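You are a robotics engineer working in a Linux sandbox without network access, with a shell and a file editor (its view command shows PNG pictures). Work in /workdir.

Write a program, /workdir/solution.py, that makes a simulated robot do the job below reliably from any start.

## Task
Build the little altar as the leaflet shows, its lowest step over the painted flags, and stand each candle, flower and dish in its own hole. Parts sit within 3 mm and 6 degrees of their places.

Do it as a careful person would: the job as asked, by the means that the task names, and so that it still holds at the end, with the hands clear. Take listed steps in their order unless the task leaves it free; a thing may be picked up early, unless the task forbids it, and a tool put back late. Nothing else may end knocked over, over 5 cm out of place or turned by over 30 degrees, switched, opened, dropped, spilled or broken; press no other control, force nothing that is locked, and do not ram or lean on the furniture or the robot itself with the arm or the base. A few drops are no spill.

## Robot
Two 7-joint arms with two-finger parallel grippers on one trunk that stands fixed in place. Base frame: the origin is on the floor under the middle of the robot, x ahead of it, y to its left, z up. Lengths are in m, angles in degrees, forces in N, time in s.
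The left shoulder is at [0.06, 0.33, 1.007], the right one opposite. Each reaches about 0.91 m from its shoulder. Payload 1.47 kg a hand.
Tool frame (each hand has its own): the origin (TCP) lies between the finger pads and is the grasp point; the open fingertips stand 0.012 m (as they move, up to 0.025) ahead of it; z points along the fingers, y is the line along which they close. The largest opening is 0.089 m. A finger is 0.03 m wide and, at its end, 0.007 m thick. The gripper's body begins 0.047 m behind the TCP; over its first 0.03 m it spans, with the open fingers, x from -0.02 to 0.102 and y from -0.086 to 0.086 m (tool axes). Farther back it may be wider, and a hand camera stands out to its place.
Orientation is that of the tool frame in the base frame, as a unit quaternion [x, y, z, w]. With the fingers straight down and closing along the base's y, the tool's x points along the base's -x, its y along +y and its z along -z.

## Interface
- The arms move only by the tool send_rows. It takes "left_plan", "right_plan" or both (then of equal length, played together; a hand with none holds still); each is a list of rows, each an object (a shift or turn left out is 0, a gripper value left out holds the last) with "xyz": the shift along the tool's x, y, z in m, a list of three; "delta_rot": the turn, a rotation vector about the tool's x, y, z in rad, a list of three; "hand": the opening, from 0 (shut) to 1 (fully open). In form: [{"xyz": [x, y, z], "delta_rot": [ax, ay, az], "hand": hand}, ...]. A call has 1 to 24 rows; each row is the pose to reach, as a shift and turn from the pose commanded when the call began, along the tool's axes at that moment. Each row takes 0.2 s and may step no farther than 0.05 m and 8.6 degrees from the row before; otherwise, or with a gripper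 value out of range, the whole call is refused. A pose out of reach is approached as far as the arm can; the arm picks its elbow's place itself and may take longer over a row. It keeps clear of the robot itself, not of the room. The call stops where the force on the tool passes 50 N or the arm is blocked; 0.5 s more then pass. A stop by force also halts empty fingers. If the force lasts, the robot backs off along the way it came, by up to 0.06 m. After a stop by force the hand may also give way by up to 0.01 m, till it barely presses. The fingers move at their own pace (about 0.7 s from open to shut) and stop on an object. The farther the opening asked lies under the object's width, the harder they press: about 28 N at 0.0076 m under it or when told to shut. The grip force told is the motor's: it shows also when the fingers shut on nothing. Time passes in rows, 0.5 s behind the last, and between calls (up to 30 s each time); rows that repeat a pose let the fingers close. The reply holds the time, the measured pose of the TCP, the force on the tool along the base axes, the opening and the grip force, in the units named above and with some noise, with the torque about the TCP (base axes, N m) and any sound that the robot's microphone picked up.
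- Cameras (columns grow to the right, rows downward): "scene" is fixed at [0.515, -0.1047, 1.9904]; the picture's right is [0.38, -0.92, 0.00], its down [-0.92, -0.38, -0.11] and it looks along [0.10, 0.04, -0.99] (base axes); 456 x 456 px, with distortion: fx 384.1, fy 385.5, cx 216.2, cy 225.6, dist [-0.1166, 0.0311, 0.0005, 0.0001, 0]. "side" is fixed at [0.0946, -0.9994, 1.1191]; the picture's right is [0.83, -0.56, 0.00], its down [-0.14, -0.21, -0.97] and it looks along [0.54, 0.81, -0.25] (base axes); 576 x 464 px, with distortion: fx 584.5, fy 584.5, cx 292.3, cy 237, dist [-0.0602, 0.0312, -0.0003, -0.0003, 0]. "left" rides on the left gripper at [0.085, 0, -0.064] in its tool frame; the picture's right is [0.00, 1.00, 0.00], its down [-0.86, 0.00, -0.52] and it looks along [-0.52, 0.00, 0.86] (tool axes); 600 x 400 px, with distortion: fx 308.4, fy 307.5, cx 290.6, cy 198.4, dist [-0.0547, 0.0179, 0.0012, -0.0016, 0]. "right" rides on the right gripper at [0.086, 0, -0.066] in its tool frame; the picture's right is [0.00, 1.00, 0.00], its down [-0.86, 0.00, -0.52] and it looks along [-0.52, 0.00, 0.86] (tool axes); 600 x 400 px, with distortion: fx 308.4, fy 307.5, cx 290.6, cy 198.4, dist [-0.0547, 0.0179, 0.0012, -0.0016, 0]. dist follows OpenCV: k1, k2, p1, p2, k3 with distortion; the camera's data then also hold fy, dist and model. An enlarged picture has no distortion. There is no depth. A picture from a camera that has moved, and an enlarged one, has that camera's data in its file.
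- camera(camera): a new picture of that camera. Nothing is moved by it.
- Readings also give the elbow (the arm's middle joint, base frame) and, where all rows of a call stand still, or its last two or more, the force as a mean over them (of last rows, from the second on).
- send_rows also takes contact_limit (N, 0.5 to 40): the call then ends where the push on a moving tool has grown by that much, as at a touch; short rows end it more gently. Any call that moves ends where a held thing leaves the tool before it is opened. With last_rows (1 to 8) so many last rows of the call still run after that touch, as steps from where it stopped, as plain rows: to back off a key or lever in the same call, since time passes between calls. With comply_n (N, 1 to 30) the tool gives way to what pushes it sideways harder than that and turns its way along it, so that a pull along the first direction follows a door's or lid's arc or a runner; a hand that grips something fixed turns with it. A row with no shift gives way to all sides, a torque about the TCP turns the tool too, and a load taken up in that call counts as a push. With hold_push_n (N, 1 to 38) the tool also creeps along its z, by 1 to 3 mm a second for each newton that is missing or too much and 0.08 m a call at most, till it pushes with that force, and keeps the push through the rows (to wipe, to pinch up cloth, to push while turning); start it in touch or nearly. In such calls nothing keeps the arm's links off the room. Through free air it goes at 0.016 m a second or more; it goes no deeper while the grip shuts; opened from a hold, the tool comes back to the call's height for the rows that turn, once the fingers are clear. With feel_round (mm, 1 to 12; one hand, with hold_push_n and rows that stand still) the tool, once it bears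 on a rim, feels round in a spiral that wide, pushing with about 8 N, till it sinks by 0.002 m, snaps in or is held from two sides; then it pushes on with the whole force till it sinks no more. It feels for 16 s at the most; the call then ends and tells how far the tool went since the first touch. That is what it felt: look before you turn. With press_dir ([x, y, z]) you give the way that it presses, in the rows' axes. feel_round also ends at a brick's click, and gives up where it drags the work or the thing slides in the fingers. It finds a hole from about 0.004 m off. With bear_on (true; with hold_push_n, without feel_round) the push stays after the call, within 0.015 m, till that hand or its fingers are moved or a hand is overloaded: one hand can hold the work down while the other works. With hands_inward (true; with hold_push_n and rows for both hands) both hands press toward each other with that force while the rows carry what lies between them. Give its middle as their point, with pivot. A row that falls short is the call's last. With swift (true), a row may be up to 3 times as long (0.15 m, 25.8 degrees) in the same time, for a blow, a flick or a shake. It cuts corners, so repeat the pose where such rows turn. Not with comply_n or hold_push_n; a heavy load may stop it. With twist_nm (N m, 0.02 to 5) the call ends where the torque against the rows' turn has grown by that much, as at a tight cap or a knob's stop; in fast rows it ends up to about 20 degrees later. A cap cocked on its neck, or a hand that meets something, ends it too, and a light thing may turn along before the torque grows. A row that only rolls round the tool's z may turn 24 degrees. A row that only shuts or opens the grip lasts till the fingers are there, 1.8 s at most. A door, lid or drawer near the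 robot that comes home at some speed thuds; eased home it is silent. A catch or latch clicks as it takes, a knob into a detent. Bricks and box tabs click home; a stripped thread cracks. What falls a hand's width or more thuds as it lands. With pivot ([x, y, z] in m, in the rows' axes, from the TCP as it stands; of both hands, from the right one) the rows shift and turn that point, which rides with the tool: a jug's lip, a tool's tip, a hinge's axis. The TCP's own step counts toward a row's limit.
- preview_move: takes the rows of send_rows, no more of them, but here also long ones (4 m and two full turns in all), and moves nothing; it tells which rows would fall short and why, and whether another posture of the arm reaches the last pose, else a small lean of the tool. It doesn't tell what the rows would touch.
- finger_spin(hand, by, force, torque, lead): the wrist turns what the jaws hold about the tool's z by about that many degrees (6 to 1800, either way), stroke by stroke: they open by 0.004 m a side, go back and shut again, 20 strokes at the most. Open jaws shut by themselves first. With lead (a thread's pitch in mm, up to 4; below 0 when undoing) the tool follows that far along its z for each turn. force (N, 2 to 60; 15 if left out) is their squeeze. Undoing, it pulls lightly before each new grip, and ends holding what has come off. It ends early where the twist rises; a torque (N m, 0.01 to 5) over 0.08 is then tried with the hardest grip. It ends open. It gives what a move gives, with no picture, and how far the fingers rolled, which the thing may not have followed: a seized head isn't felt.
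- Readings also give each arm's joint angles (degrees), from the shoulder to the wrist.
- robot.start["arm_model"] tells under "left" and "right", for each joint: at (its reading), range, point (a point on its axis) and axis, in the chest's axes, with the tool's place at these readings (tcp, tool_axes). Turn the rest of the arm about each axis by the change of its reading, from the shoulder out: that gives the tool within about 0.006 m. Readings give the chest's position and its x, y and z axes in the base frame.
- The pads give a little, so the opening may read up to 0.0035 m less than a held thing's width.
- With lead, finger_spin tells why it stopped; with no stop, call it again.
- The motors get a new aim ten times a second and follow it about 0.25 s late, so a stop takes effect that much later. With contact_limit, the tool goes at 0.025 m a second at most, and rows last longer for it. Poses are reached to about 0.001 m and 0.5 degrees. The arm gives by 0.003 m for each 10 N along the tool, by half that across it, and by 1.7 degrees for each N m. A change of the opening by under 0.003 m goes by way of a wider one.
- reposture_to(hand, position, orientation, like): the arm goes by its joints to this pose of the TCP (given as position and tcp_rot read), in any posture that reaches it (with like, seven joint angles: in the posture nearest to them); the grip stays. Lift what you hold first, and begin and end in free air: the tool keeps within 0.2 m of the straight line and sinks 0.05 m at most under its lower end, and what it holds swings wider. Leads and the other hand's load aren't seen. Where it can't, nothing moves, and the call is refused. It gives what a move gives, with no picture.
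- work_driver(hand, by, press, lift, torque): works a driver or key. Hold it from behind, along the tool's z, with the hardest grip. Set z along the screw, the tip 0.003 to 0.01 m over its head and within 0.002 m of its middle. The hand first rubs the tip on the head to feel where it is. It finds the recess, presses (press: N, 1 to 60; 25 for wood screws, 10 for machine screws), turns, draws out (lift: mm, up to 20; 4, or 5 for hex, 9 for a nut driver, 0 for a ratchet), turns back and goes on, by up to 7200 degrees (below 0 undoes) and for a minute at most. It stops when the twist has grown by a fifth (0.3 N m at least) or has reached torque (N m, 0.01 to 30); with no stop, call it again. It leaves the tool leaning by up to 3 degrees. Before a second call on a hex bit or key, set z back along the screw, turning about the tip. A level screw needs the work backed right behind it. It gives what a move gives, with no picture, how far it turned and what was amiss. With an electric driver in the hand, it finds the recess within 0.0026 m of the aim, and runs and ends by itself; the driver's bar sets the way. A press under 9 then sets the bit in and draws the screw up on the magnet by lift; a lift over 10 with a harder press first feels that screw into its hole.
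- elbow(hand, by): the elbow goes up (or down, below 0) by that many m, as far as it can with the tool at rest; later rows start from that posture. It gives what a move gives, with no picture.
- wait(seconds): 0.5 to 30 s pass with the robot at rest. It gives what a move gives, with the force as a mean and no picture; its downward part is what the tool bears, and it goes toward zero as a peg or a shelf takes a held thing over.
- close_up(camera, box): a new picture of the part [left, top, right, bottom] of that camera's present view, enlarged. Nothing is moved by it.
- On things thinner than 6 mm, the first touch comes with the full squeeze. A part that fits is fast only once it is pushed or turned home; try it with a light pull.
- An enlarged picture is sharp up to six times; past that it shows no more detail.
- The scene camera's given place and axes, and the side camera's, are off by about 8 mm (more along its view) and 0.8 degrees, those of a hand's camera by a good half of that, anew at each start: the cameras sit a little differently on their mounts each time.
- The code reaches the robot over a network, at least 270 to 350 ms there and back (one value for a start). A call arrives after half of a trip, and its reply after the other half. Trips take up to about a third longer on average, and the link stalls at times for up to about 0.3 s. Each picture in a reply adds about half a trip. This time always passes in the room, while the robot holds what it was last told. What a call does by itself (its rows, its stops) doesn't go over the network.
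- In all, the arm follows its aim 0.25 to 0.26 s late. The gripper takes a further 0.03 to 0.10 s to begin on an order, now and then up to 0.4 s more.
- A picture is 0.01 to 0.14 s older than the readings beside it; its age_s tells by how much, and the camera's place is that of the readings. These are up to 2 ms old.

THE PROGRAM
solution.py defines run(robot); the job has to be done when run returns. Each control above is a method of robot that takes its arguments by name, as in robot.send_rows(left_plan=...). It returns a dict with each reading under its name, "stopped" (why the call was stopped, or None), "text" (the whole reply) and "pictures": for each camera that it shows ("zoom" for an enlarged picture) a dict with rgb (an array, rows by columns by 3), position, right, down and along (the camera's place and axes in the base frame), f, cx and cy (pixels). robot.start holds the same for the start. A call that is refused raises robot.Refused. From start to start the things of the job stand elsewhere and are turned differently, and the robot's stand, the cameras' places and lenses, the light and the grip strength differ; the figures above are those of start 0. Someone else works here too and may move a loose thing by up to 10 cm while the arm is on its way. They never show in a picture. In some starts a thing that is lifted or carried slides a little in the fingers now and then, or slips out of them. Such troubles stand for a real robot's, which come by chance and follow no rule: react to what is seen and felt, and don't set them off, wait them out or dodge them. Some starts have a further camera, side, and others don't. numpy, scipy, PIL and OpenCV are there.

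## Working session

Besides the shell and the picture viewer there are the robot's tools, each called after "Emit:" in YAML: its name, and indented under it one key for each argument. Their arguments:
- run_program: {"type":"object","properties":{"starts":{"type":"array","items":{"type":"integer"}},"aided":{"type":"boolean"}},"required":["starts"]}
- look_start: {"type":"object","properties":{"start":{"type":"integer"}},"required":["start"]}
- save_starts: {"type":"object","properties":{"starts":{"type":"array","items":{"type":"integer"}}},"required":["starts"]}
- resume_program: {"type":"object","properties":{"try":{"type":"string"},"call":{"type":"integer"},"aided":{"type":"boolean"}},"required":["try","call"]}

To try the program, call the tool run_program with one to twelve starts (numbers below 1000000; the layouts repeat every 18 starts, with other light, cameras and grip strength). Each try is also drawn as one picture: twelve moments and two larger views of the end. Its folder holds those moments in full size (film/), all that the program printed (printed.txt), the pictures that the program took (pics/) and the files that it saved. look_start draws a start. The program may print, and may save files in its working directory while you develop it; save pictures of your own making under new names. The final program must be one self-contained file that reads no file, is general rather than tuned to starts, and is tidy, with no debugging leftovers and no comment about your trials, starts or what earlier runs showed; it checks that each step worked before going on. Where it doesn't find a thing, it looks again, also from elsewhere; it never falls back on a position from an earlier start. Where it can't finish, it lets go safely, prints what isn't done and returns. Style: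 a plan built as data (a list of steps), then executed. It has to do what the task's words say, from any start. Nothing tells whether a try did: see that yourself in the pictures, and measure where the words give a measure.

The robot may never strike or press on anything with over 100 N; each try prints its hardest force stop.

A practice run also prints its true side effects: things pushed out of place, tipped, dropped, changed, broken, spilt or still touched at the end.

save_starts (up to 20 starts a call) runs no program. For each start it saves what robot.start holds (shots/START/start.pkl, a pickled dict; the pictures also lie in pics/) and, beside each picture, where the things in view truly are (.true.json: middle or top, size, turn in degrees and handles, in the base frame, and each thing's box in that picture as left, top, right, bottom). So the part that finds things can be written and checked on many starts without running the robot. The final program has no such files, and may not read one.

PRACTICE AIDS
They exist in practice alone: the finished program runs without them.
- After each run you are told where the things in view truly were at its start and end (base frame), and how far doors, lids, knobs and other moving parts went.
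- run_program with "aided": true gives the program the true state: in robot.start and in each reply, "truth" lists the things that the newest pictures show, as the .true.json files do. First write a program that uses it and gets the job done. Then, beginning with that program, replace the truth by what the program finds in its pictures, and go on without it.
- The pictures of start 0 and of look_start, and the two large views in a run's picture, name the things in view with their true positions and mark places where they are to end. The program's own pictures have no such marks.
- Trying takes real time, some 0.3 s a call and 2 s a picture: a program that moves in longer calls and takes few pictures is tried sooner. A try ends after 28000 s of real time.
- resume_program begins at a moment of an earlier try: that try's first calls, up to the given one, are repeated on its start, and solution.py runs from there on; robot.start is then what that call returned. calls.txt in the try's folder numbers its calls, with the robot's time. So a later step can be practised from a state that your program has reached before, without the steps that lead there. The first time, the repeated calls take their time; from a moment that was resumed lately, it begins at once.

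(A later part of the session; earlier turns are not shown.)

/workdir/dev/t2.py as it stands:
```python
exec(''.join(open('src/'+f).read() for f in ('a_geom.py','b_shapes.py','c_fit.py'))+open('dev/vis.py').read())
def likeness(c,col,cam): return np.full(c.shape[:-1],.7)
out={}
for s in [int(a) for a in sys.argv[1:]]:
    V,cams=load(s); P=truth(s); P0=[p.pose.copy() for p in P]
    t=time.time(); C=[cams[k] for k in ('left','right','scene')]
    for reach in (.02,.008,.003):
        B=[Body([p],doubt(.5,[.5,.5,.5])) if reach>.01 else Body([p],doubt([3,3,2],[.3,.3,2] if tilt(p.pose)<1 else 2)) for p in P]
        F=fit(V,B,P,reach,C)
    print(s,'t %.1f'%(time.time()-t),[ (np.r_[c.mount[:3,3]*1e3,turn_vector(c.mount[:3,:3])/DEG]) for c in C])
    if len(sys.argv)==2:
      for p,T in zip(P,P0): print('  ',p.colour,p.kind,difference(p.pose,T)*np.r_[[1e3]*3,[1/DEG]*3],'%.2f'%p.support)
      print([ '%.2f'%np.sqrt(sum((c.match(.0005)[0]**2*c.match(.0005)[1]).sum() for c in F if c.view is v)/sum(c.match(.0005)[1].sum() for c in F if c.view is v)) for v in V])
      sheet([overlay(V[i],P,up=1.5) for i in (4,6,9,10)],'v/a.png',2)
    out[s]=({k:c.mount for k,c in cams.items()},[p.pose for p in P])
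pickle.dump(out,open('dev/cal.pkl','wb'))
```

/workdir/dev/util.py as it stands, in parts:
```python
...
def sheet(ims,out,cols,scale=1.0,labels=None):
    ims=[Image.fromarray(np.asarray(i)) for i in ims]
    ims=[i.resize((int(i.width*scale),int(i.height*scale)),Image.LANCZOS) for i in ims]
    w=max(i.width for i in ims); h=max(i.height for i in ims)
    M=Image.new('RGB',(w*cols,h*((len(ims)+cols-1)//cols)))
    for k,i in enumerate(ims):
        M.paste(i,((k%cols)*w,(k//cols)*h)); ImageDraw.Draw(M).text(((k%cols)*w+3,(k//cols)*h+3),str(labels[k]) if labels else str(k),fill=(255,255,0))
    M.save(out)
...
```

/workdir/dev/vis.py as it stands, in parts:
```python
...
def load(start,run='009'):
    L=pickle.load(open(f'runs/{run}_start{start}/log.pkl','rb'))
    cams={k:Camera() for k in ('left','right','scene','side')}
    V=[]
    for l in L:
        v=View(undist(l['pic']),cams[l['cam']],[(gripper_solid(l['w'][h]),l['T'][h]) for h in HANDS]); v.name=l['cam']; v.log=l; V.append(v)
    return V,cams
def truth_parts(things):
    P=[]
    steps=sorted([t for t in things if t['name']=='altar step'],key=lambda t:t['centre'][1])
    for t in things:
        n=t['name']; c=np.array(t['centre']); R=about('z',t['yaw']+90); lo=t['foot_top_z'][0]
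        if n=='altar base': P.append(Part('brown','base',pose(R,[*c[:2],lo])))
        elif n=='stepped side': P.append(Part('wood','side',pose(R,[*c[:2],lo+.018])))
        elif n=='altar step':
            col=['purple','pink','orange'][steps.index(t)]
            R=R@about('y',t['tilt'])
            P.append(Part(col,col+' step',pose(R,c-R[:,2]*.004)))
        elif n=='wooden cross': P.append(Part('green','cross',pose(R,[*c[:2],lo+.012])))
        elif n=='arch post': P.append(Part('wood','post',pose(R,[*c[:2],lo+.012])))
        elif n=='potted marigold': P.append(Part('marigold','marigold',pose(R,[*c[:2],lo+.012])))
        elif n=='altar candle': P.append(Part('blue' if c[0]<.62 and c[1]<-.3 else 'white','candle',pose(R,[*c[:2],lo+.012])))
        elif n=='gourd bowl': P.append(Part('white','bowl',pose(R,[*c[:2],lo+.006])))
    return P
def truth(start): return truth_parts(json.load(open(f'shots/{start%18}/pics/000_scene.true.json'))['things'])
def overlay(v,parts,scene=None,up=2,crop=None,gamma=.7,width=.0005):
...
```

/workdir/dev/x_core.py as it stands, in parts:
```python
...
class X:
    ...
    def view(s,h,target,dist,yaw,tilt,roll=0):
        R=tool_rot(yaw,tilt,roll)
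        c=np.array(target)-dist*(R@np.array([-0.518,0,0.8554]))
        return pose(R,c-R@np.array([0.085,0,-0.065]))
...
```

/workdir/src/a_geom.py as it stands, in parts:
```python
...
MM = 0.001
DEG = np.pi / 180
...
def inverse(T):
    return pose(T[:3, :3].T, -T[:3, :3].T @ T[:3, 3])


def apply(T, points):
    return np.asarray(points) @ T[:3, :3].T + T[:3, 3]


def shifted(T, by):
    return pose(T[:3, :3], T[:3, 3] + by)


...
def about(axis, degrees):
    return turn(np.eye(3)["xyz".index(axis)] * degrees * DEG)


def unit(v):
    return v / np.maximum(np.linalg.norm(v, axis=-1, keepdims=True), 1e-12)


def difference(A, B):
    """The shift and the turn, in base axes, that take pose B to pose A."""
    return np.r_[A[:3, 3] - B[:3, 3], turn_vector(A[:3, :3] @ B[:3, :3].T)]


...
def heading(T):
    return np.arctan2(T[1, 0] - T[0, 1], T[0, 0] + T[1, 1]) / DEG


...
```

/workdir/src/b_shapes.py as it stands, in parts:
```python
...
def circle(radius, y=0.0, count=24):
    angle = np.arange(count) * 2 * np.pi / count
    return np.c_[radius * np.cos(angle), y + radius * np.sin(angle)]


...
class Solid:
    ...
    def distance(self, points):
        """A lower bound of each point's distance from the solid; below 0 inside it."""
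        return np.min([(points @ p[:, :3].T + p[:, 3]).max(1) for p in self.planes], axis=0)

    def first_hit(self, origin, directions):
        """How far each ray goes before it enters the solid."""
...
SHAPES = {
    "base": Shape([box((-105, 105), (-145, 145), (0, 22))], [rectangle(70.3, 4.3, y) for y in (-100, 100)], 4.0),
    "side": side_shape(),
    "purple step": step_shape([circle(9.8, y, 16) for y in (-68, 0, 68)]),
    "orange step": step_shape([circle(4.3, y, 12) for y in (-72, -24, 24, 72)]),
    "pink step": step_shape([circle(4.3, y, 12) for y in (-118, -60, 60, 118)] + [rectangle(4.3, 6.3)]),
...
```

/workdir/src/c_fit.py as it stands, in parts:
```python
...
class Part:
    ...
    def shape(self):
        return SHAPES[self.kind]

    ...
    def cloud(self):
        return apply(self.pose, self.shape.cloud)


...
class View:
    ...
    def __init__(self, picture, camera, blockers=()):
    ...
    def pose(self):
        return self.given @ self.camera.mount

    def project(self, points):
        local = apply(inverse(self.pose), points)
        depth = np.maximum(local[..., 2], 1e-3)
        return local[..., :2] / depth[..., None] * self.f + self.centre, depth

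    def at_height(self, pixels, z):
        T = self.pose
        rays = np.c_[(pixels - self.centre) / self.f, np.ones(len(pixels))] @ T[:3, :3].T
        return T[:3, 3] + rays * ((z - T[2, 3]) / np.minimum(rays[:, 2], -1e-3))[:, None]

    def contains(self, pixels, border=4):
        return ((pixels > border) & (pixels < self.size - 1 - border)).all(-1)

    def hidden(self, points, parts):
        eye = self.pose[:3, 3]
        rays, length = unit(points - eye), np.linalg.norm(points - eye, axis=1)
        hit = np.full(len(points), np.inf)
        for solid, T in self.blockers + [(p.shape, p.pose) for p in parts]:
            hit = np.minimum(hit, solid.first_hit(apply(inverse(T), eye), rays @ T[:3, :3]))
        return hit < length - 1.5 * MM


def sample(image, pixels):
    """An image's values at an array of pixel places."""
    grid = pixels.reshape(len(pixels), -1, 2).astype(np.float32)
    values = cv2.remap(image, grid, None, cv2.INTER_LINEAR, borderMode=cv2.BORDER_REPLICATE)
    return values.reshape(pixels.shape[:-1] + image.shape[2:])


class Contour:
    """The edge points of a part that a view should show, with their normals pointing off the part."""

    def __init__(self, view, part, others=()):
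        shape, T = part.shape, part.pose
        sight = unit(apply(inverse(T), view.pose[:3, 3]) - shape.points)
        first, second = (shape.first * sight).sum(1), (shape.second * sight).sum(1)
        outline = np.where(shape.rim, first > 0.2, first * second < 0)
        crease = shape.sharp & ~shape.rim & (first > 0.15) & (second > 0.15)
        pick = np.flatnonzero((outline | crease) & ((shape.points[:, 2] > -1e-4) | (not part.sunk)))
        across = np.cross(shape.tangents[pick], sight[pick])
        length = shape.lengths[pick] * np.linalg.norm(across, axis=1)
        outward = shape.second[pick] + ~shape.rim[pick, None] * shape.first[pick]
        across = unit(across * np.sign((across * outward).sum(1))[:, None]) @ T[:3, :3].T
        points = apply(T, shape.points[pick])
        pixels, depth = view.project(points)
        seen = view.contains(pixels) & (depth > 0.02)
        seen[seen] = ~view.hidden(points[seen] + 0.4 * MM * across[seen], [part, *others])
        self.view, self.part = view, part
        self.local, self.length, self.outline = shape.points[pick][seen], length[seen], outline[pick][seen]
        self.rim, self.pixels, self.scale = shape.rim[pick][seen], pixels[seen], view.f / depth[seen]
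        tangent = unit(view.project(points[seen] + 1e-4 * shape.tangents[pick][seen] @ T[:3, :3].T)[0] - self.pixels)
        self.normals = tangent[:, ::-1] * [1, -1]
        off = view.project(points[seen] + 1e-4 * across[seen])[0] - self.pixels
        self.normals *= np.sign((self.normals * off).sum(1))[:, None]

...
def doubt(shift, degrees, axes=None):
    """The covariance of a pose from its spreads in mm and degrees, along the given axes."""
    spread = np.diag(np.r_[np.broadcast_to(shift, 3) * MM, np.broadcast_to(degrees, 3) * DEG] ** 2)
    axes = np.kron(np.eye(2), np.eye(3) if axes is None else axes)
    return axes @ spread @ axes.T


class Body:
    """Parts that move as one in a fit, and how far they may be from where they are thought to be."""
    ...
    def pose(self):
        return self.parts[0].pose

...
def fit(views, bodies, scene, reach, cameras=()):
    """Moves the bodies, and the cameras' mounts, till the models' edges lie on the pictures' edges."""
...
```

View /workdir/v/a.png

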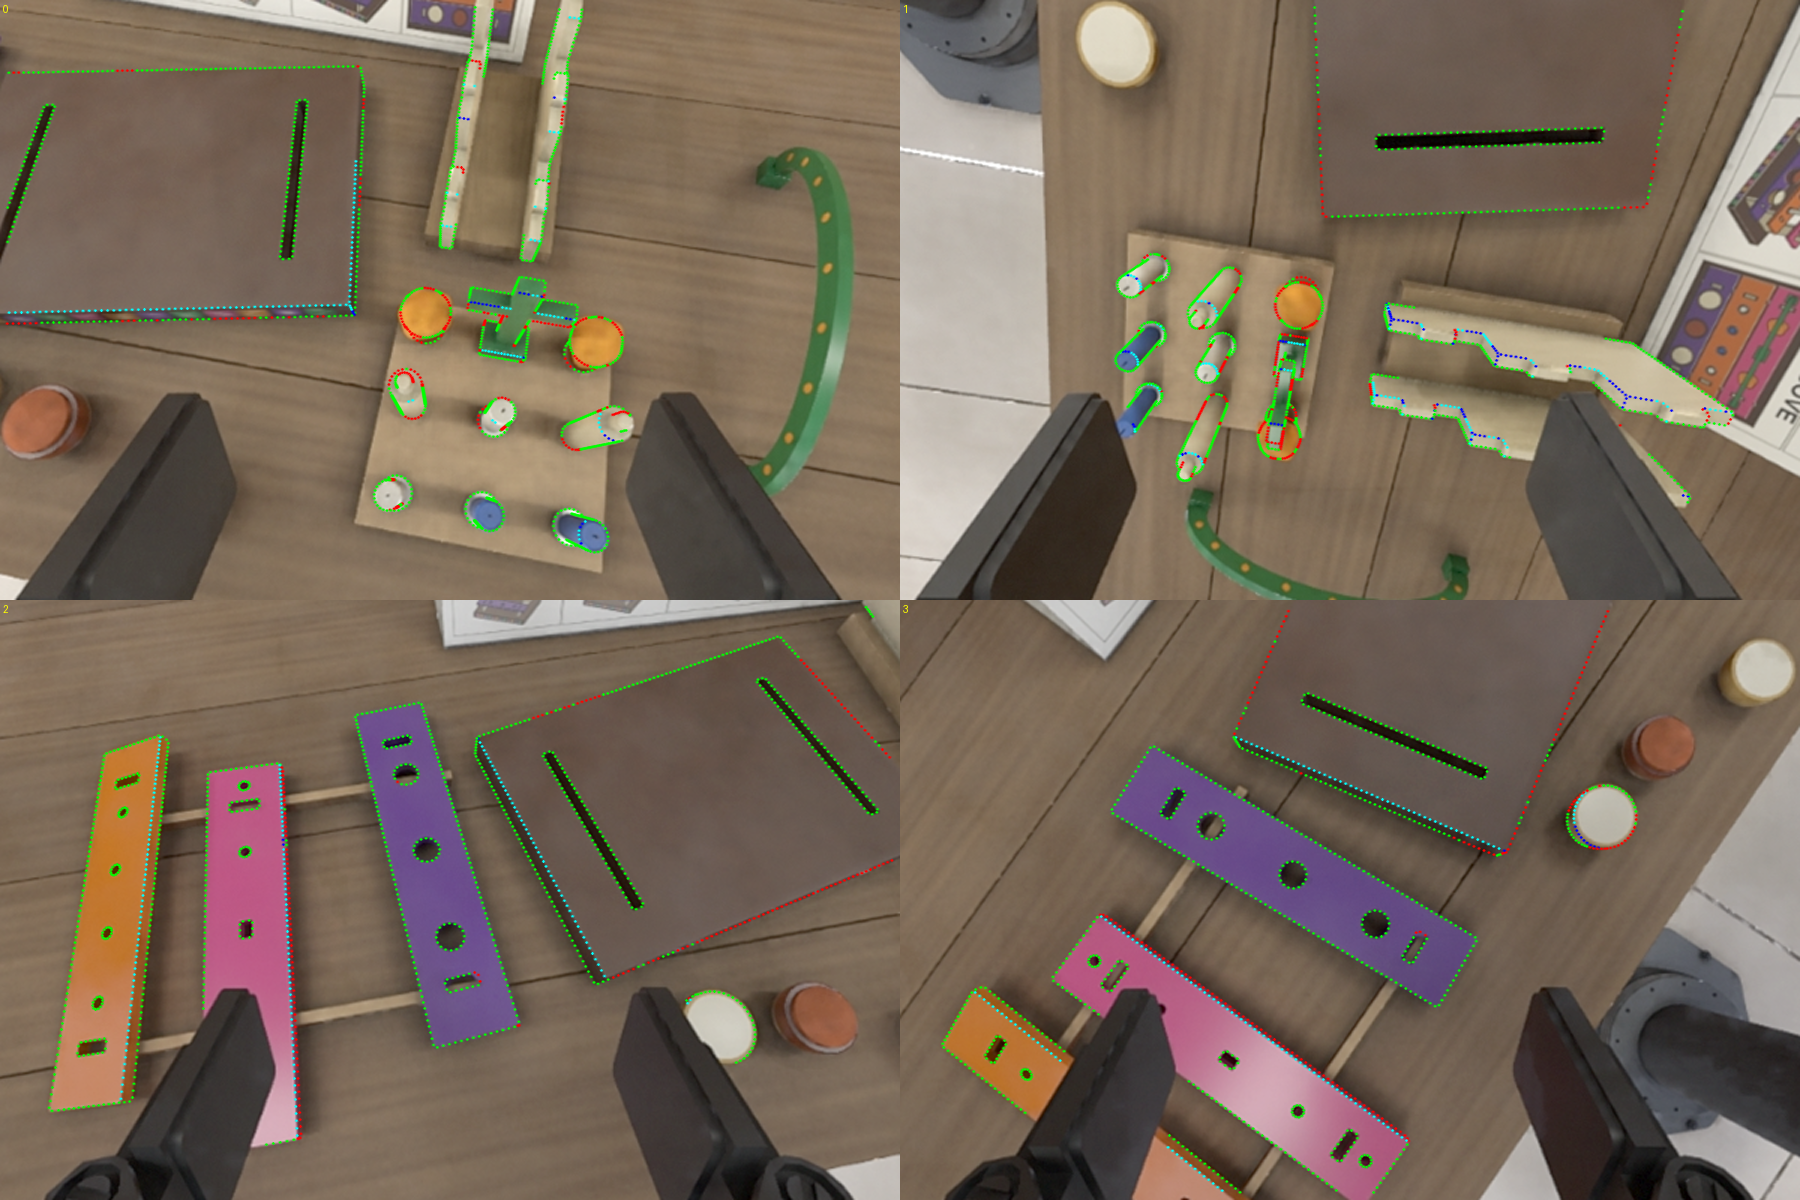

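```bash
cd /workdir && python3 dev/t2.py 0 2 5 9 12 17 21 33 52 67 && cat > dev/t3.py <<'E'
exec(''.join(open('src/'+f).read() for f in ('a_geom.py','b_shapes.py','c_fit.py'))+open('dev/vis.py').read())
cal=pickle.load(open('dev/cal.pkl','rb'))
import collections
D=collections.defaultdict(list); E=collections.defaultdict(list)
for s in cal:
    V,cams=load(s); P=truth(s)
    for p,T in zip(P,cal[s][1]): E[p.kind].append(difference(T,p.pose)[:3]*1e3); p.pose=T
    for k in cams: cams[k].mount=cal[s][0][k]
    tab={k:np.median(np.vstack([v.rgb[:260:3,::3].reshape(-1,3) for v in V if v.name==k]),0) for k in ('left','right','scene')}
    ref={}
    for k in tab:
        L=[]
        for v in V:
            if v.name!=k: continue
            G=np.stack(np.meshgrid(np.arange(.56,.92,.005),np.arange(-.6,.55,.005),[.74]),-1).reshape(-1,3)
            u=v.project(G)[0]; ok=v.contains(u); ok[ok]=~v.hidden(G[ok],P); L.append(sample(v.rgb,u[ok]))
        L=np.vstack(L); ref[k]=np.median(L,0); D['table'].append(L[::60]/ref[k])
    print(s,[ref[k].astype(int).tolist() for k in ref])
    for v in V:
        g=np.stack(np.meshgrid(np.arange(5,v.size[0]-5,2.),np.arange(5,v.size[1]-5,2.)),-1).reshape(-1,2)
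        eye=v.pose[:3,3]; rays=unit(v.at_height(g,.74)-eye)
        H=np.array([p.shape.first_hit(apply(inverse(p.pose),eye),rays@p.pose[:3,:3]) for p in P]+[b.first_hit(apply(inverse(T),eye),rays@T[:3,:3]) for b,T in v.blockers])
        lab=np.where(np.isfinite(H.min(0)),H.argmin(0),-1); z=(eye+rays*np.minimum(H.min(0),9)[:,None])[:,2]
        sh=(len(np.arange(5,v.size[1]-5,2)),-1)
        for i,p in enumerate(P):
            m=cv2.erode(((lab==i)&((z>p.pose[2,3]+.003)|(p.kind in('base',)))).reshape(sh).astype(np.uint8),np.ones((3,3))).ravel()>0
            if m.any():
                c=sample(v.rgb,g[m])/ref[v.name]; D[p.colour+' '+p.kind].append(c[::max(1,len(c)//40)])
        # hand labelled by hue: pot, tray
        G=np.stack(np.meshgrid(np.arange(.585,.71,.004),np.arange(-.38,-.26,.004),[.756]),-1).reshape(-1,3)
        u=v.project(G)[0]; ok=v.contains(u)
        if ok.any():
            ok[ok]=~v.hidden(G[ok],P)
            if ok.any(): D['tray'].append(sample(v.rgb,u[ok])[::15]/ref[v.name])
for k,e in E.items(): print(k,np.mean(e,0),np.std(e,0))
pickle.dump({k:np.vstack(v) for k,v in D.items()},open('dev/colours.pkl','wb'))
im=np.full((900,1800,3),255,np.uint8)
cols={'table':(120,90,60),'tray':(200,200,0),'brown base':(0,0,0),'wood side':(0,200,200),'wood post':(0,130,130),'purple purple step':(120,0,200),'orange orange step':(255,100,0),'pink pink step':(255,0,160),'green cross':(0,200,0),'marigold marigold':(255,190,0),'white candle':(150,150,150),'white bowl':(200,200,255),'blue candle':(0,0,255)}
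for k,c in cols.items():
    L=np.log(np.vstack(D[k])+.03); a=L[:,0]-L[:,1]; b=L[:,2]-L[:,1]; y=L.mean(1)
    print('%-20s'%k,len(L),*[np.percentile(q,[3,15,50,85,97]) for q in (a,b,y)])
    for i in np.random.permutation(len(L))[:1500]:
        cv2.circle(im,(int(400+a[i]*250),int(520-b[i]*250)),1,c,-1); cv2.circle(im,(int(1300+b[i]*250),int(520-y[i]*250)),1,c,-1)
cv2.imwrite('v/a.png',im[:,:,::-1])
E
python3 dev/t3.py
```

```text
0 t 3.8 [array([ -0.27,   5.07, -14.18,   0.16,   0.4 ,   0.33]), array([-2.69, -0.11, -0.7 , -0.1 ,  0.13,  0.06]), array([ 25.42, -24.13,   1.23,  -1.59,  -0.95,  -0.13])]
2 t 3.4 [array([ 1.64,  3.66,  4.49,  0.16, -0.49, -0.19]), array([ 3.28,  2.64,  3.04, -0.22,  0.58,  0.16]), array([ 0.05, 33.28, 13.19,  1.58,  0.52, -0.01])]
5 t 5.0 [array([-0.37,  0.79, -5.58, -0.01, -0.52,  0.28]), array([ 1.35,  3.59,  9.84,  0.37,  0.  , -0.06]), array([  9.28,  23.29, -11.24,   1.18,  -0.22,  -0.1 ])]
9 t 4.2 [array([ 2.57,  0.8 , -0.  ,  0.13,  0.3 ,  0.14]), array([-0.63,  0.88, -0.77,  0.06, -0.23,  0.08]), array([-2.6 ,  0.28,  2.26,  0.02, -0.21,  0.12])]
12 t 3.6 [array([ 0.95,  5.55,  0.2 ,  0.07, -0.07, -0.34]), array([-0.44,  1.84, -1.89,  0.39,  0.38, -0.18]), array([  5.82, -11.41,   0.74,  -0.33,  -0.66,  -0.14])]
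17 t 3.2 [array([ 3.21, -1.56,  0.21,  0.32, -0.13,  0.12]), array([ 1.52, -0.76, -0.54, -0.43,  0.52,  0.03]), array([20.09, -3.31,  0.49, -0.41, -0.69,  0.12])]
21 t 3.6 [array([-1.76,  5.13, 13.33,  0.12,  0.44, -0.14]), array([-0.62,  1.7 ,  1.98, -0.03,  0.31,  0.07]), array([-6.85,  6.69, -4.23,  0.39, -0.39,  0.73])]
33 t 3.5 [array([-1.53,  2.22, -1.48,  0.17, -0.09, -0.05]), array([ 4.72, -4.14,  0.39,  0.3 , -0.  ,  0.24]), array([ 5.26, -3.98, -8.5 , -0.31, -0.09,  0.2 ])]
52 t 3.3 [array([-1.29,  1.81,  3.98,  0.42, -0.17, -0.19]), array([-0.67, -1.61,  2.85, -0.11,  0.31,  0.62]), array([ 0.45, 18.06, -8.11,  0.44,  0.15, -0.02])]
67 t 3.6 [array([ 1.4 ,  0.54, -1.78, -0.46, -0.06, -0.53]), array([ 2.48,  2.52,  6.7 ,  0.2 ,  0.16, -0.09]), array([ 5.03, -1.49,  2.87,  0.1 , -0.45,  0.33])]
0 [[91, 71, 55], [98, 77, 59], [91, 74, 60]]
2 [[91, 71, 54], [78, 62, 46], [82, 64, 47]]
5 [[83, 65, 50], [91, 72, 52], [83, 62, 44]]
9 [[106, 81, 59], [93, 73, 52], [95, 70, 51]]
12 [[93, 74, 59], [84, 67, 51], [86, 67, 52]]
17 [[94, 70, 50], [95, 76, 56], [109, 80, 57]]
21 [[79, 61, 49], [93, 74, 60], [93, 72, 56]]
33 [[82, 67, 51], [89, 68, 48], [92, 68, 48]]
52 [[101, 75, 57], [110, 86, 64], [89, 71, 52]]
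67 [[97, 74, 55], [90, 67, 47], [85, 69, 51]]
base [ 0.17  0.25 -0.27] [0.46 0.93 0.31]
side [0.26 0.17 0.37] [0.7  0.89 0.33]
purple step [-0.28  0.15 -0.25] [0.74 0.85 0.19]
orange step [-0.31  0.36 -0.57] [0.74 0.86 0.55]
pink step [-0.21  0.36 -0.85] [0.67 0.84 0.36]
cross [ 0.16  0.26 -0.23] [0.64 0.67 0.4 ]
post [-0.04  0.    0.01] [0.65 0.7  0.45]
marigold [-0.15 -0.27 -0.14] [0.59 1.32 1.98]
candle [-0.26 -0.2  -0.62] [0.67 0.68 0.46]
bowl [ 1.11 -0.24 -1.47] [0.52 0.7  0.73]
table                10834 [-0.13 -0.02  0.    0.02  0.11] [-0.2  -0.03  0.    0.03  0.08] [-0.61 -0.23  0.03  0.17  0.45]
tray                 3046 [-0.12 -0.05 -0.03 -0.    0.11] [-0.22 -0.05 -0.02  0.01  0.11] [-0.43  0.    0.37  0.48  0.56]
brown base           5329 [-0.06 -0.04 -0.    0.04  0.17] [-0.01  0.08  0.12  0.16  0.19] [-1.39 -0.22 -0.12 -0.02  0.07]
wood side            6328 [-0.17 -0.16 -0.14 -0.09 -0.02] [-0.08 -0.02  0.06  0.09  0.11] [-0.08  0.37  0.64  0.79  0.87]
wood post            6386 [-0.17 -0.15 -0.11 -0.02  0.06] [-0.16 -0.06  0.03  0.09  0.13] [-0.02  0.19  0.49  0.72  0.86]
purple purple step   2893 [-0.09  0.03  0.13  0.2   0.24] [0.1  0.74 0.95 1.04 1.09] [-1.01  0.02  0.14  0.26  0.51]
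orange orange step   2761 [0.   0.16 0.36 0.44 0.58] [-1.19 -0.81 -0.35  0.01  0.14] [-0.77  0.05  0.29  0.66  0.89]
pink pink step       2871 [0.08 0.21 0.66 0.8  0.93] [0.35 0.43 0.7  0.8  0.84] [-0.94  0.33  0.44  0.75  0.92]
green cross          3402 [-1.03 -0.87 -0.57 -0.34 -0.01] [-0.46 -0.33 -0.17  0.08  0.17] [-0.78 -0.46 -0.13  0.34  0.69]
marigold marigold    6646 [-0.    0.25  0.29  0.36  0.42] [-1.16 -1.01 -0.91 -0.79 -0.04] [-0.49 -0.08  0.13  0.27  0.37]
white candle         5923 [-0.22 -0.21 -0.17 -0.05  0.01] [-0.06  0.03  0.19  0.23  0.25] [-0.18  0.09  0.69  0.94  1.03]
white bowl           3935 [-0.22 -0.21 -0.2  -0.08  0.1 ] [-0.44 -0.04  0.15  0.17  0.2 ] [-0.35  0.57  0.94  1.02  1.09]
blue candle          5471 [-0.62 -0.57 -0.5  -0.3  -0.05] [0.   0.59 0.77 0.82 0.87] [-0.77 -0.55 -0.08  0.26  0.42]
```

View /workdir/v/a.png

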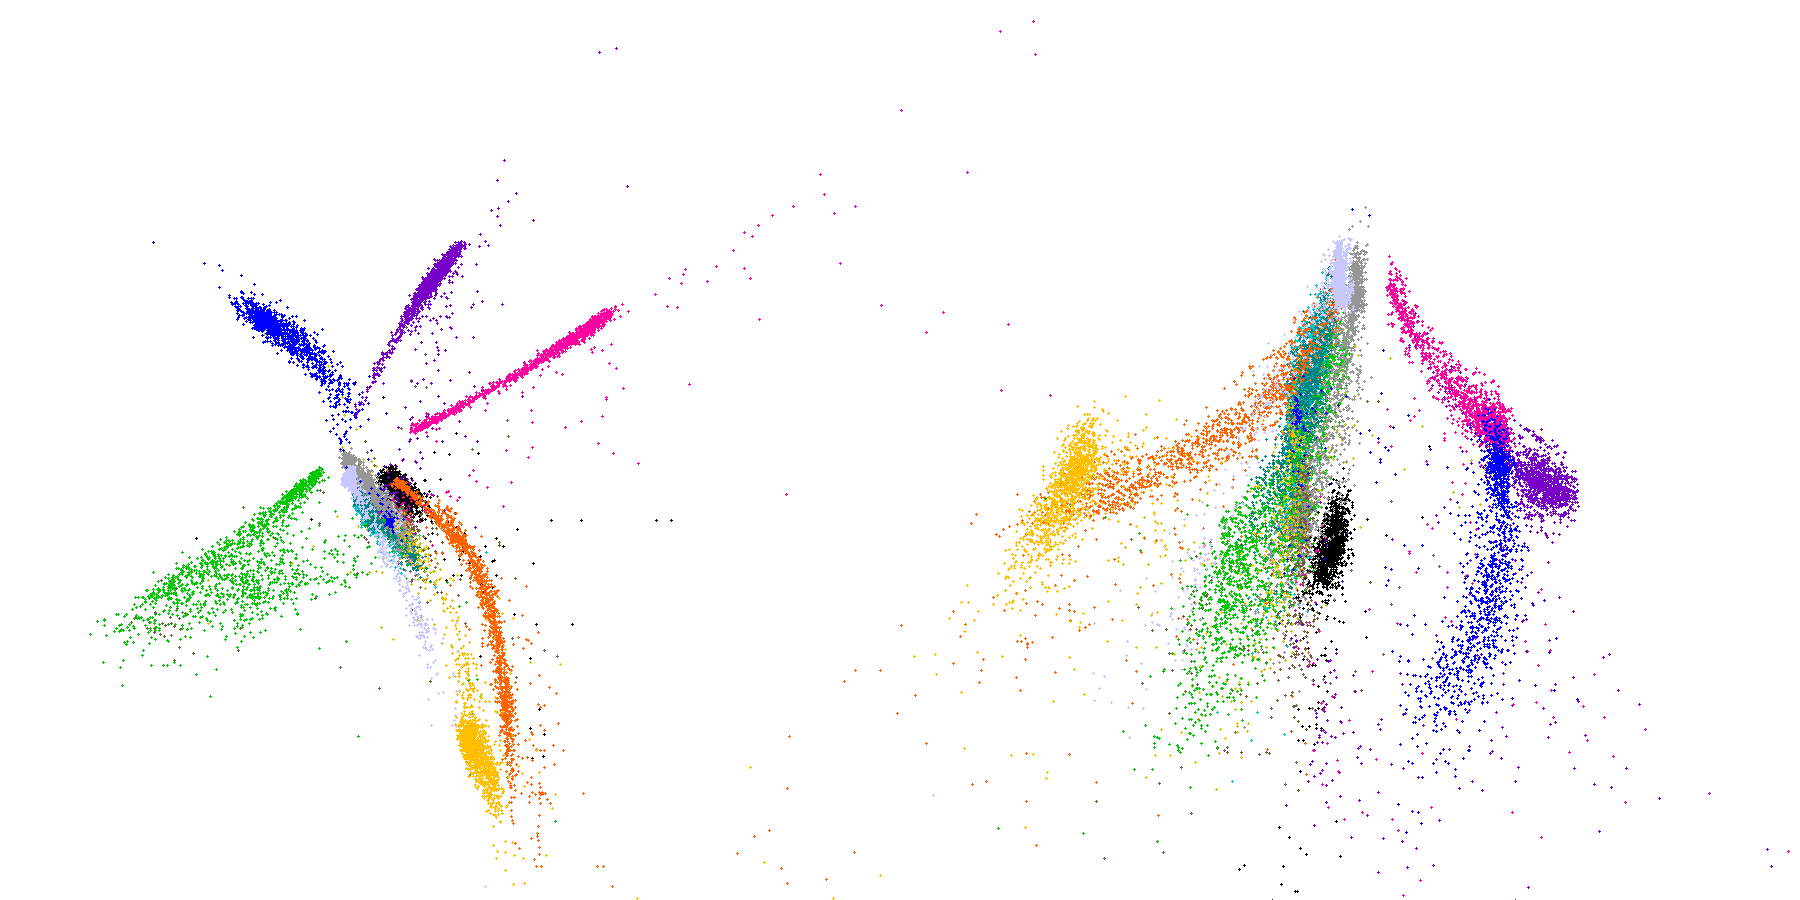

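```bash
cd /workdir && cat > src/d_find.py <<'E'


# ---------------------------------------------------------------- finding parts

# A colour is a line, from shade to glare, through (log red/green, log blue/green, log brightness), all
# taken relative to the table's colour; before the line stand its tolerances in hue and in brightness.
COLOURS = {
    "purple": (0.10, 0.6, [(0.2, 0.75, -0.6), (0.2, 1.02, 0.1), (-0.08, 0.5, 0.55)]),
    "pink": (0.10, 0.6, [(0.9, 0.55, -0.4), (0.8, 0.8, 0.35), (0.08, 0.38, 0.9)]),
    "orange": (0.08, 0.35, [(0.55, -1.2, -0.4), (0.43, -0.7, 0.1), (0.33, -0.25, 0.4), (0.03, 0.13, 0.9)]),
    "green": (0.12, 0.6, [(-1.0, -0.42, -0.4), (-0.55, -0.25, -0.4), (-0.7, -0.15, 0), (-0.38, 0.17, 0.6)]),
    "blue": (0.12, 0.6, [(-0.35, 0.55, -0.7), (-0.57, 0.82, 0), (-0.35, 0.6, 0.5)]),
    "yellow": (0.09, 0.5, [(0.42, -1.15, -0.4), (0.26, -0.8, 0.25)]),
    "red": (0.09, 0.4, [(0.7, -0.3, -0.6), (0.5, -0.1, 0), (0.25, 0.05, 0.4)]),
    "white": (0.05, 0.25, [(-0.21, 0.22, 1.0), (-0.16, 0.18, 0.55), (-0.08, 0.08, 0.2)]),
    "cream": (0.06, 0.25, [(-0.21, 0.16, 1.0), (-0.1, -0.15, 0.65), (0.05, -0.5, 0)]),
    "wood": (0.05, 0.2, [(-0.16, 0.09, 0.85), (-0.14, 0.03, 0.55), (-0.08, -0.04, 0.25)]),
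    "brown": (0.045, 0.25, [(-0.04, 0.16, 0), (0.04, 0.09, -0.25)]),
    "table": (0.04, 0.2, [(0, 0, 0.2), (0.02, -0.03, -0.4)]),
}


def likeness(colours, name, camera):
    """How well each pixel's colour fits the named one, 0 to 1."""
    hue, light, line = COLOURS[name]
    logs = np.log(colours / camera.table_colour + 0.03)
    scale = np.array([hue, hue, light], np.float32)
    x = np.stack([logs[..., 0] - logs[..., 1], logs[..., 2] - logs[..., 1], logs.mean(-1)], -1) / scale
    line = np.array(line, np.float32) / scale
    square = np.inf
    for a, b in zip(line, line[1:]):
        share = np.clip((x - a) @ (b - a) / ((b - a) @ (b - a)), 0, 1)
        square = np.minimum(square, ((x - a - share[..., None] * (b - a)) ** 2).sum(-1))
    return np.exp(-0.5 * square).astype(np.float32)


def colour_map(view, name):
    if name not in view.maps:
        view.maps[name] = likeness(cv2.GaussianBlur(view.rgb, (0, 0), 0.7), name, view.camera)
    return view.maps[name]


def direction_map(view, blur):
    """The picture's edges as (cos, sin) of twice their normal's angle, widened by blur px."""
    if blur not in view.maps:
        logs = np.log(cv2.GaussianBlur(view.rgb, (0, 0), 0.7) + 20)
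        gx, gy = (cv2.Sobel(logs, cv2.CV_32F, *order) / 8 for order in ((1, 0), (0, 1)))
        tensor = np.dstack([(gx * gx - gy * gy).sum(2), (2 * gx * gy).sum(2), (gx * gx + gy * gy).sum(2)])
        tensor = cv2.GaussianBlur(tensor, (0, 0), blur)
        view.maps[blur] = tensor[..., :2] / (tensor[..., 2:] + 0.004 / blur)
    return view.maps[blur]


def unclaimed(view, parts):
    """The pixels in which neither a gripper nor one of these parts is expected."""
    mask = np.ones(view.rgb.shape[:2], np.uint8)
    for solid, T in view.blockers + [(p.shape, p.pose) for p in parts]:
        for hull in solid.hulls:
            pixels, depth = view.project(apply(T, hull.points))
            if depth.min() > 0.01:
                cv2.fillConvexPoly(mask, cv2.convexHull(pixels.clip(-9999, 9999).round().astype(np.int32)), 0)
    return mask > 0


def guesses(view, part, rests, known, near=None, radius=np.inf, count=6):
    """The likeliest poses of a part in one view. rests: its possible poses, but for their x and y."""
    like = colour_map(view, part.colour)
    top = rests[0][2, 3] + part.shape.middle[2]
    scale = view.f / view.project(view.at_height(view.centre[None] * 0 + view.size / 2, top))[1][0]
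    grain = np.clip(part.shape.radius / 40, 1.5 * MM, 3 * MM) * scale
    stride, blur = max(1, round(grain)), max(1, round(0.8 * grain))
    seeds = np.argwhere(((like > 0.45) & unclaimed(view, known))[::stride, ::stride])[:, ::-1] * float(stride)
    if near is not None:
        seeds = seeds[np.linalg.norm(view.at_height(seeds, top)[:, :2] - near[:2], axis=1) < radius]
    edges, tiles, found = direction_map(view, blur), (seeds // (0.07 * scale)) @ [1, 1000], []
    for tile, rest in itertools.product(np.unique(tiles), rests):
        pixels = seeds[tiles == tile]
        anchor = apply(rest, ANCHORS[part.kind])
        places = view.at_height(pixels, anchor[2]) - anchor
        middle = np.linalg.norm(pixels - pixels.mean(0), axis=1).argmin()
        contour = Contour(view, Part(part.colour, part.kind, shifted(rest, places[middle]), part.sunk), whole=True)
        pick = np.flatnonzero(contour.outline)
        if len(pick) < 8:
            continue
        length = contour.length[pick].cumsum()
        pick = pick[np.searchsorted(length, (np.arange(48) + 0.5) / 48 * length[-1])]
        normal = contour.normals[pick]
        at = (pixels - pixels[middle])[:, None] + contour.pixels[pick]
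        twice = np.c_[normal[:, 0] ** 2 - normal[:, 1] ** 2, 2 * normal[:, 0] * normal[:, 1]]
        edge = np.maximum((sample(edges, at) * twice).sum(2), 0)
        inside, outside = (sample(like, at + normal * k * max(2.5 * MM * scale, 2)) for k in (-1, 1))
        score = (edge * (0.25 + 0.75 * inside) * (1 - 0.5 * outside) * view.contains(at)).mean(1)
        for _ in range(3):
            best = score.argmax()
            found.append((score[best], shifted(rest, places[best])))
            score = np.where(np.linalg.norm(places - places[best], axis=1) < 0.02, 0, score)
    chosen = []
    for score, T in sorted(found, key=lambda guess: -guess[0]):
        if score > 0.12 and len(chosen) < count and not any(alike(part, T, other, 8 * MM) for other in chosen):
            chosen.append(T)
    return chosen


def alike(part, A, B, within):
    """Whether a part fills the same room at both poses."""
    points = apply(inverse(B) @ A, part.shape.cloud[::7])
    return part.shape.distance(points).max() < within


# A point of each part whose pixel has the part's colour from any side.
ANCHORS = {kind: np.array(point) * MM for kind, point in {
    "base": (0, 0, 22), "side": (30, 0, 35), "purple step": (0, 34, 8), "orange step": (0, 0, 8),
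    "pink step": (0, 30, 8), "marigold": (0, 0, 33), "cross": (0, 0, 70), "post": (0, 0, 60),
    "arch": (0, 0, 71), "candle": (0, 0, 38), "bowl": (0, 0, 20), "pot": (0, 0, 22)}.items()}
E
python3 - <<'E'
s=open('/workdir/src/c_fit.py').read()
s=s.replace("def __init__(self, view, part, others=()):","def __init__(self, view, part, others=(), whole=False):")
s=s.replace('''        seen = view.contains(pixels) & (depth > 0.02)
        seen[seen] = ~view.hidden(points[seen] + 0.4 * MM * across[seen], [part, *others])
''','''        seen = (view.contains(pixels) | whole) & (depth > 0.02)
        seen[seen] = ~view.hidden(points[seen] + 0.4 * MM * across[seen], [part, *others], not whole)
''')
s=s.replace("def hidden(self, points, parts):","def hidden(self, points, parts, grippers=True):")
s=s.replace("for solid, T in self.blockers + [(p.shape, p.pose) for p in parts]:\n            hit","for solid, T in self.blockers * grippers + [(p.shape, p.pose) for p in parts]:\n            hit")
open('/workdir/src/c_fit.py','w').write(s)
s=open('/workdir/dev/vis.py').read()
s=s.replace("Part('marigold','marigold'","Part('yellow','marigold'").replace("Part('white','bowl'","Part('cream','bowl'")
s=s.replace('''    return V,cams
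''','''    for k,c in cams.items():
        L=[]
        for v in V:
            if v.name!=k: continue
            G=np.stack(np.meshgrid(np.arange(.56,.92,.005),np.arange(-.6,.55,.005),[.74]),-1).reshape(-1,3)
            u=v.project(G)[0]; ok=v.contains(u); ok[ok]=~v.hidden(G[ok],[])
            if ok.any(): L.append(sample(v.rgb,u[ok]))
        if L: c.table_colour=commonest(np.vstack(L))
    return V,cams
''')
open('/workdir/dev/vis.py','w').write(s)
E
cat >> src/d_find.py <<'E'


def commonest(colours):
    """The colour that most of these pixels share."""
    logs = np.log(colours + 2)
    x = np.c_[logs[:, 0] - logs[:, 1], logs[:, 2] - logs[:, 1], logs.mean(1) / 8] / 0.035
    tried = x[::max(1, len(x) // 150)]
    best = tried[np.argmax([(np.abs(x - t).max(1) < 1).sum() for t in tried])]
    return np.median(colours[np.abs(x - best).max(1) < 1.3], axis=0)
E
cat > dev/t4.py <<'E'
exec(''.join(open('src/'+f).read() for f in ('a_geom.py','b_shapes.py','c_fit.py','d_find.py'))+open('dev/vis.py').read())
cal=pickle.load(open('dev/cal.pkl','rb'))
s=int(sys.argv[1]); V,cams=load(s)
print({k:c.table_colour for k,c in cams.items()})
names=['purple','pink','orange','green','blue','yellow','red','white','cream','wood','brown','table']
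ims=[]
for v in (V[1],V[4]):
    ims+=[np.repeat((colour_map(v,n)*255).astype(np.uint8)[...,None],3,2) for n in names]
sheet(ims,'v/a.png',6,.5,names*2)
E
python3 dev/t4.py 21
```

```text
{'left': array([82.19, 63.91, 50.94], dtype=float32), 'right': array([95.01, 74.8 , 61.62], dtype=float32), 'scene': array([94.47, 73.02, 57.05], dtype=float32), 'side': None}
```

View /workdir/v/a.png

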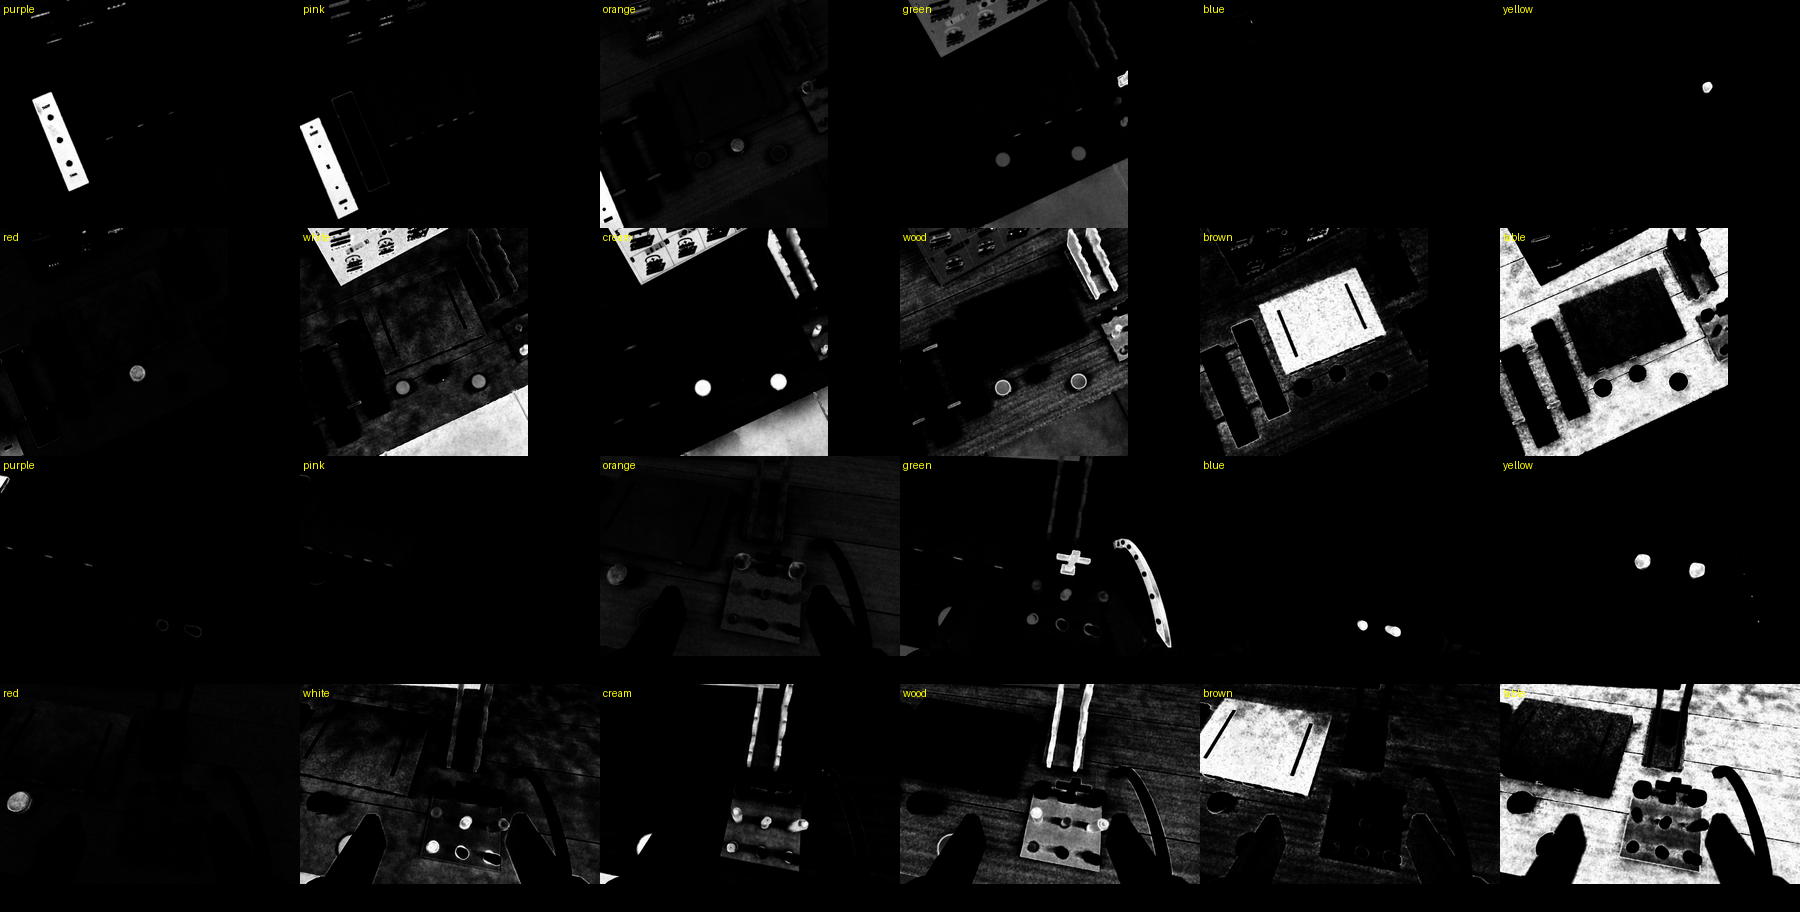

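```bash
cd /workdir && cat >> src/d_find.py <<'E'


def resting(kind, level, lean=np.eye(3), sunk=False):
    """A part's poses, all the way round, when it leans like that and rests on a surface at that height."""
    shape = SHAPES[kind]
    height = level - (0 if sunk else (shape.corners @ lean[2]).min())
    upright = lean[2, 2] > 0.99 or lean[2, 2] < -0.99
    if upright and kind in ROUND:
        return [pose(lean, (0, 0, height))]
    span = 180 if upright and kind != "side" else 360
    count = int(span * DEG * shape.radius / (9 * MM))
    return [pose(about("z", yaw) @ lean, (0, 0, height)) for yaw in np.linspace(-span / 2, span / 2, count, False)]


ROUND = ("marigold", "post", "candle", "bowl", "pot")


def search(part, views, rests, known, spread, near=None, radius=np.inf, scouts=3, count=4):
    """Copies of a part, fitted wherever the views seem to show one; the best comes first."""
    tried, found = [], []
    for view in views[:scouts]:
        for T in guesses(view, part, rests, known, near, radius, count):
            if not any(alike(part, T, other, 3 * MM) for other in tried):
                trial = Part(part.colour, part.kind, T, part.sunk)
                fit(views, [Body([trial], spread)], known, 6 * MM)
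                tried += [T, trial.pose]
                if not any(overlap(trial, other) for other in known):
                    found.append(trial)
    best = []
    for trial in sorted(found, key=lambda p: -p.support):
        if not any(overlap(trial, other) for other in best):
            best.append(trial)
    return best


def overlap(a, b):
    """Whether two parts reach deep into each other."""
    if np.linalg.norm(a.middle - b.middle) > a.shape.radius + b.shape.radius:
        return False
    depth = b.shape.distance(apply(inverse(b.pose) @ a.pose, a.shape.cloud[a.shape.cloud[:, 2] >= 0]))
    return (depth < -2.5 * MM).mean() > 0.03 or (a.kind == b.kind and (depth < 3 * MM).mean() > 0.3)
E
cat > dev/t5.py <<'E'
exec(''.join(open('src/'+f).read() for f in ('a_geom.py','b_shapes.py','c_fit.py','d_find.py'))+open('dev/vis.py').read())
KIT=[('brown','base',1,0),('purple','purple step',1,12),('pink','pink step',1,12),('orange','orange step',1,12),('wood','side',2,20),('yellow','marigold',2,16),('green','arch',1,0),('green','cross',1,16),('blue','candle',2,16),('cream','bowl',2,6),('red','pot',1,6),('white','candle',2,16),('wood','post',2,16)]
out={}
for s in [int(a) for a in sys.argv[1:]]:
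    V,cams=load(s); TP=truth(s); t0=time.time()
    S,R,L=V[:3],V[3:8],V[8:]
    known=[]
    for col,kind,n,h in KIT[:4]:
        t=time.time()
        r=search(Part(col,kind),[S[1] if kind=='base' else S[0]],resting(kind,.74+h*MM,sunk=True),known,doubt([9,9,9],[1,1,5]))
        tp=[p for p in TP if p.kind==kind][0]
        if len(sys.argv)==2: print('scene',kind,'%.1fs'%(time.time()-t),[('%.2f'%p.support,(p.pose[:3,3]-tp.pose[:3,3])*1e3) for p in r[:3]])
        known.append(r[0])
    rough=known; known=[]
    for p,(col,kind,n,h) in zip(rough,KIT):
        t=time.time()
        r=search(Part(col,kind),L[:1],[T for T in resting(kind,.74+h*MM,sunk=True) if abs((heading(T)-heading(p.pose)+90)%180-90)<9],known,doubt([9,9,9],[1,1,5] if kind=='base' else 5),p.middle,.08)
        tp=[p for p in TP if p.kind==kind][0]
        if len(sys.argv)==2: print('left',kind,'%.1fs'%(time.time()-t),[('%.2f'%p.support,(p.pose[:3,3]-tp.pose[:3,3])*1e3) for p in r[:3]])
        known.append(r[0])
    sp=lambda p: doubt(10,[.02,.02,3]) if p.kind=='base' else doubt(10,5) if 'step' in p.kind else doubt([5,5,5],[.5,.5,3])
    for reach in (.02,.006): fit(L+R,[Body([p],sp(p)) for p in known],known,reach,[cams['left'],cams['right']])
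    off=np.median([a.middle-b.middle for a,b in zip(known,rough)],0)
    cams['scene'].mount=pose(None,off@S[0].given[:3,:3]); cams['scene'].doubt*=2
    for reach in (.015,.005): fit(S,[Body([p],doubt(.05,.02)) for p in known],known,reach,[cams['scene']])
    line=[]
    for col,kind,n,h in KIT[4:]:
        t=time.time()
        vs=(R+[S[2]]) if kind not in('bowl','pot') else [S[1],L[0],R[0]]+L[1:]+R[1:]
        if kind in('side','arch'): vs=vs[-1:]+vs[:-1]
        r=search(Part(col,kind),vs,resting(kind,.74+h*MM,sunk=True),known,doubt([6,6,4],[.5,.5,6]),count=n+2)
        tp=[p for p in TP if p.kind==kind and p.colour==col]
        err=lambda p: min([np.linalg.norm(p.pose[:3,3]-q.pose[:3,3])*1e3 for q in tp]+[99])
        line.append('%s %.0fs '%(kind,time.time()-t)+' '.join('%.2f/%.0f'%(p.support,err(p)) for p in r[:n+1]))
        known+=r[:n]
    for reach in (.003,): fit(V,[Body([p],sp(p)) for p in known],known,reach,[cams['left'],cams['right'],cams['scene']])
    print(s,'%.0fs'%(time.time()-t0),' | '.join(line))
    out[s]=({k:c.mount for k,c in cams.items()},[(p.colour,p.kind,p.pose) for p in known])
    if len(sys.argv)==2: sheet([overlay(V[i],known,up=1.5) for i in (1,2,3,5)],'v/a.png',2)
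    pickle.dump(out[s],open(f'dev/cal{s}.pkl','wb'))
E
python3 dev/t5.py 21
```

```text
scene base 7.4s [('0.80', array([ -2.45, -11.92,  -5.46]))]
scene purple step 1.5s [('0.97', array([ -8.33, -12.42, -13.69]))]
scene pink step 1.2s [('0.99', array([ -8.9 , -11.64, -16.03]))]
scene orange step 1.3s [('0.99', array([ -9.58,  -8.52, -22.89]))]
left base 0.4s [('0.63', array([ 3.42, -6.07, -3.37]))]
left purple step 0.2s [('0.98', array([ 3.13,  1.4 , 12.97]))]
left pink step 0.2s [('0.99', array([ 3.97,  1.9 , 12.88]))]
left orange step 0.2s [('0.79', array([4.43, 7.23, 6.27])), ('0.57', array([-22.01,  14.27,  -8.46]))]
21 30s side 9s 0.61/16 0.39/22 | marigold 0s 0.54/1 0.40/4 | arch 3s 0.47/99 0.30/99 | cross 1s 0.46/6 0.25/18 | candle 0s 0.45/6 0.44/5 | bowl 1s 0.74/4 0.56/99 0.39/99 | pot 0s 0.42/99 | candle 0s 0.57/5 0.54/7 0.47/99 | post 1s 0.35/4 0.35/5 0.25/99
```

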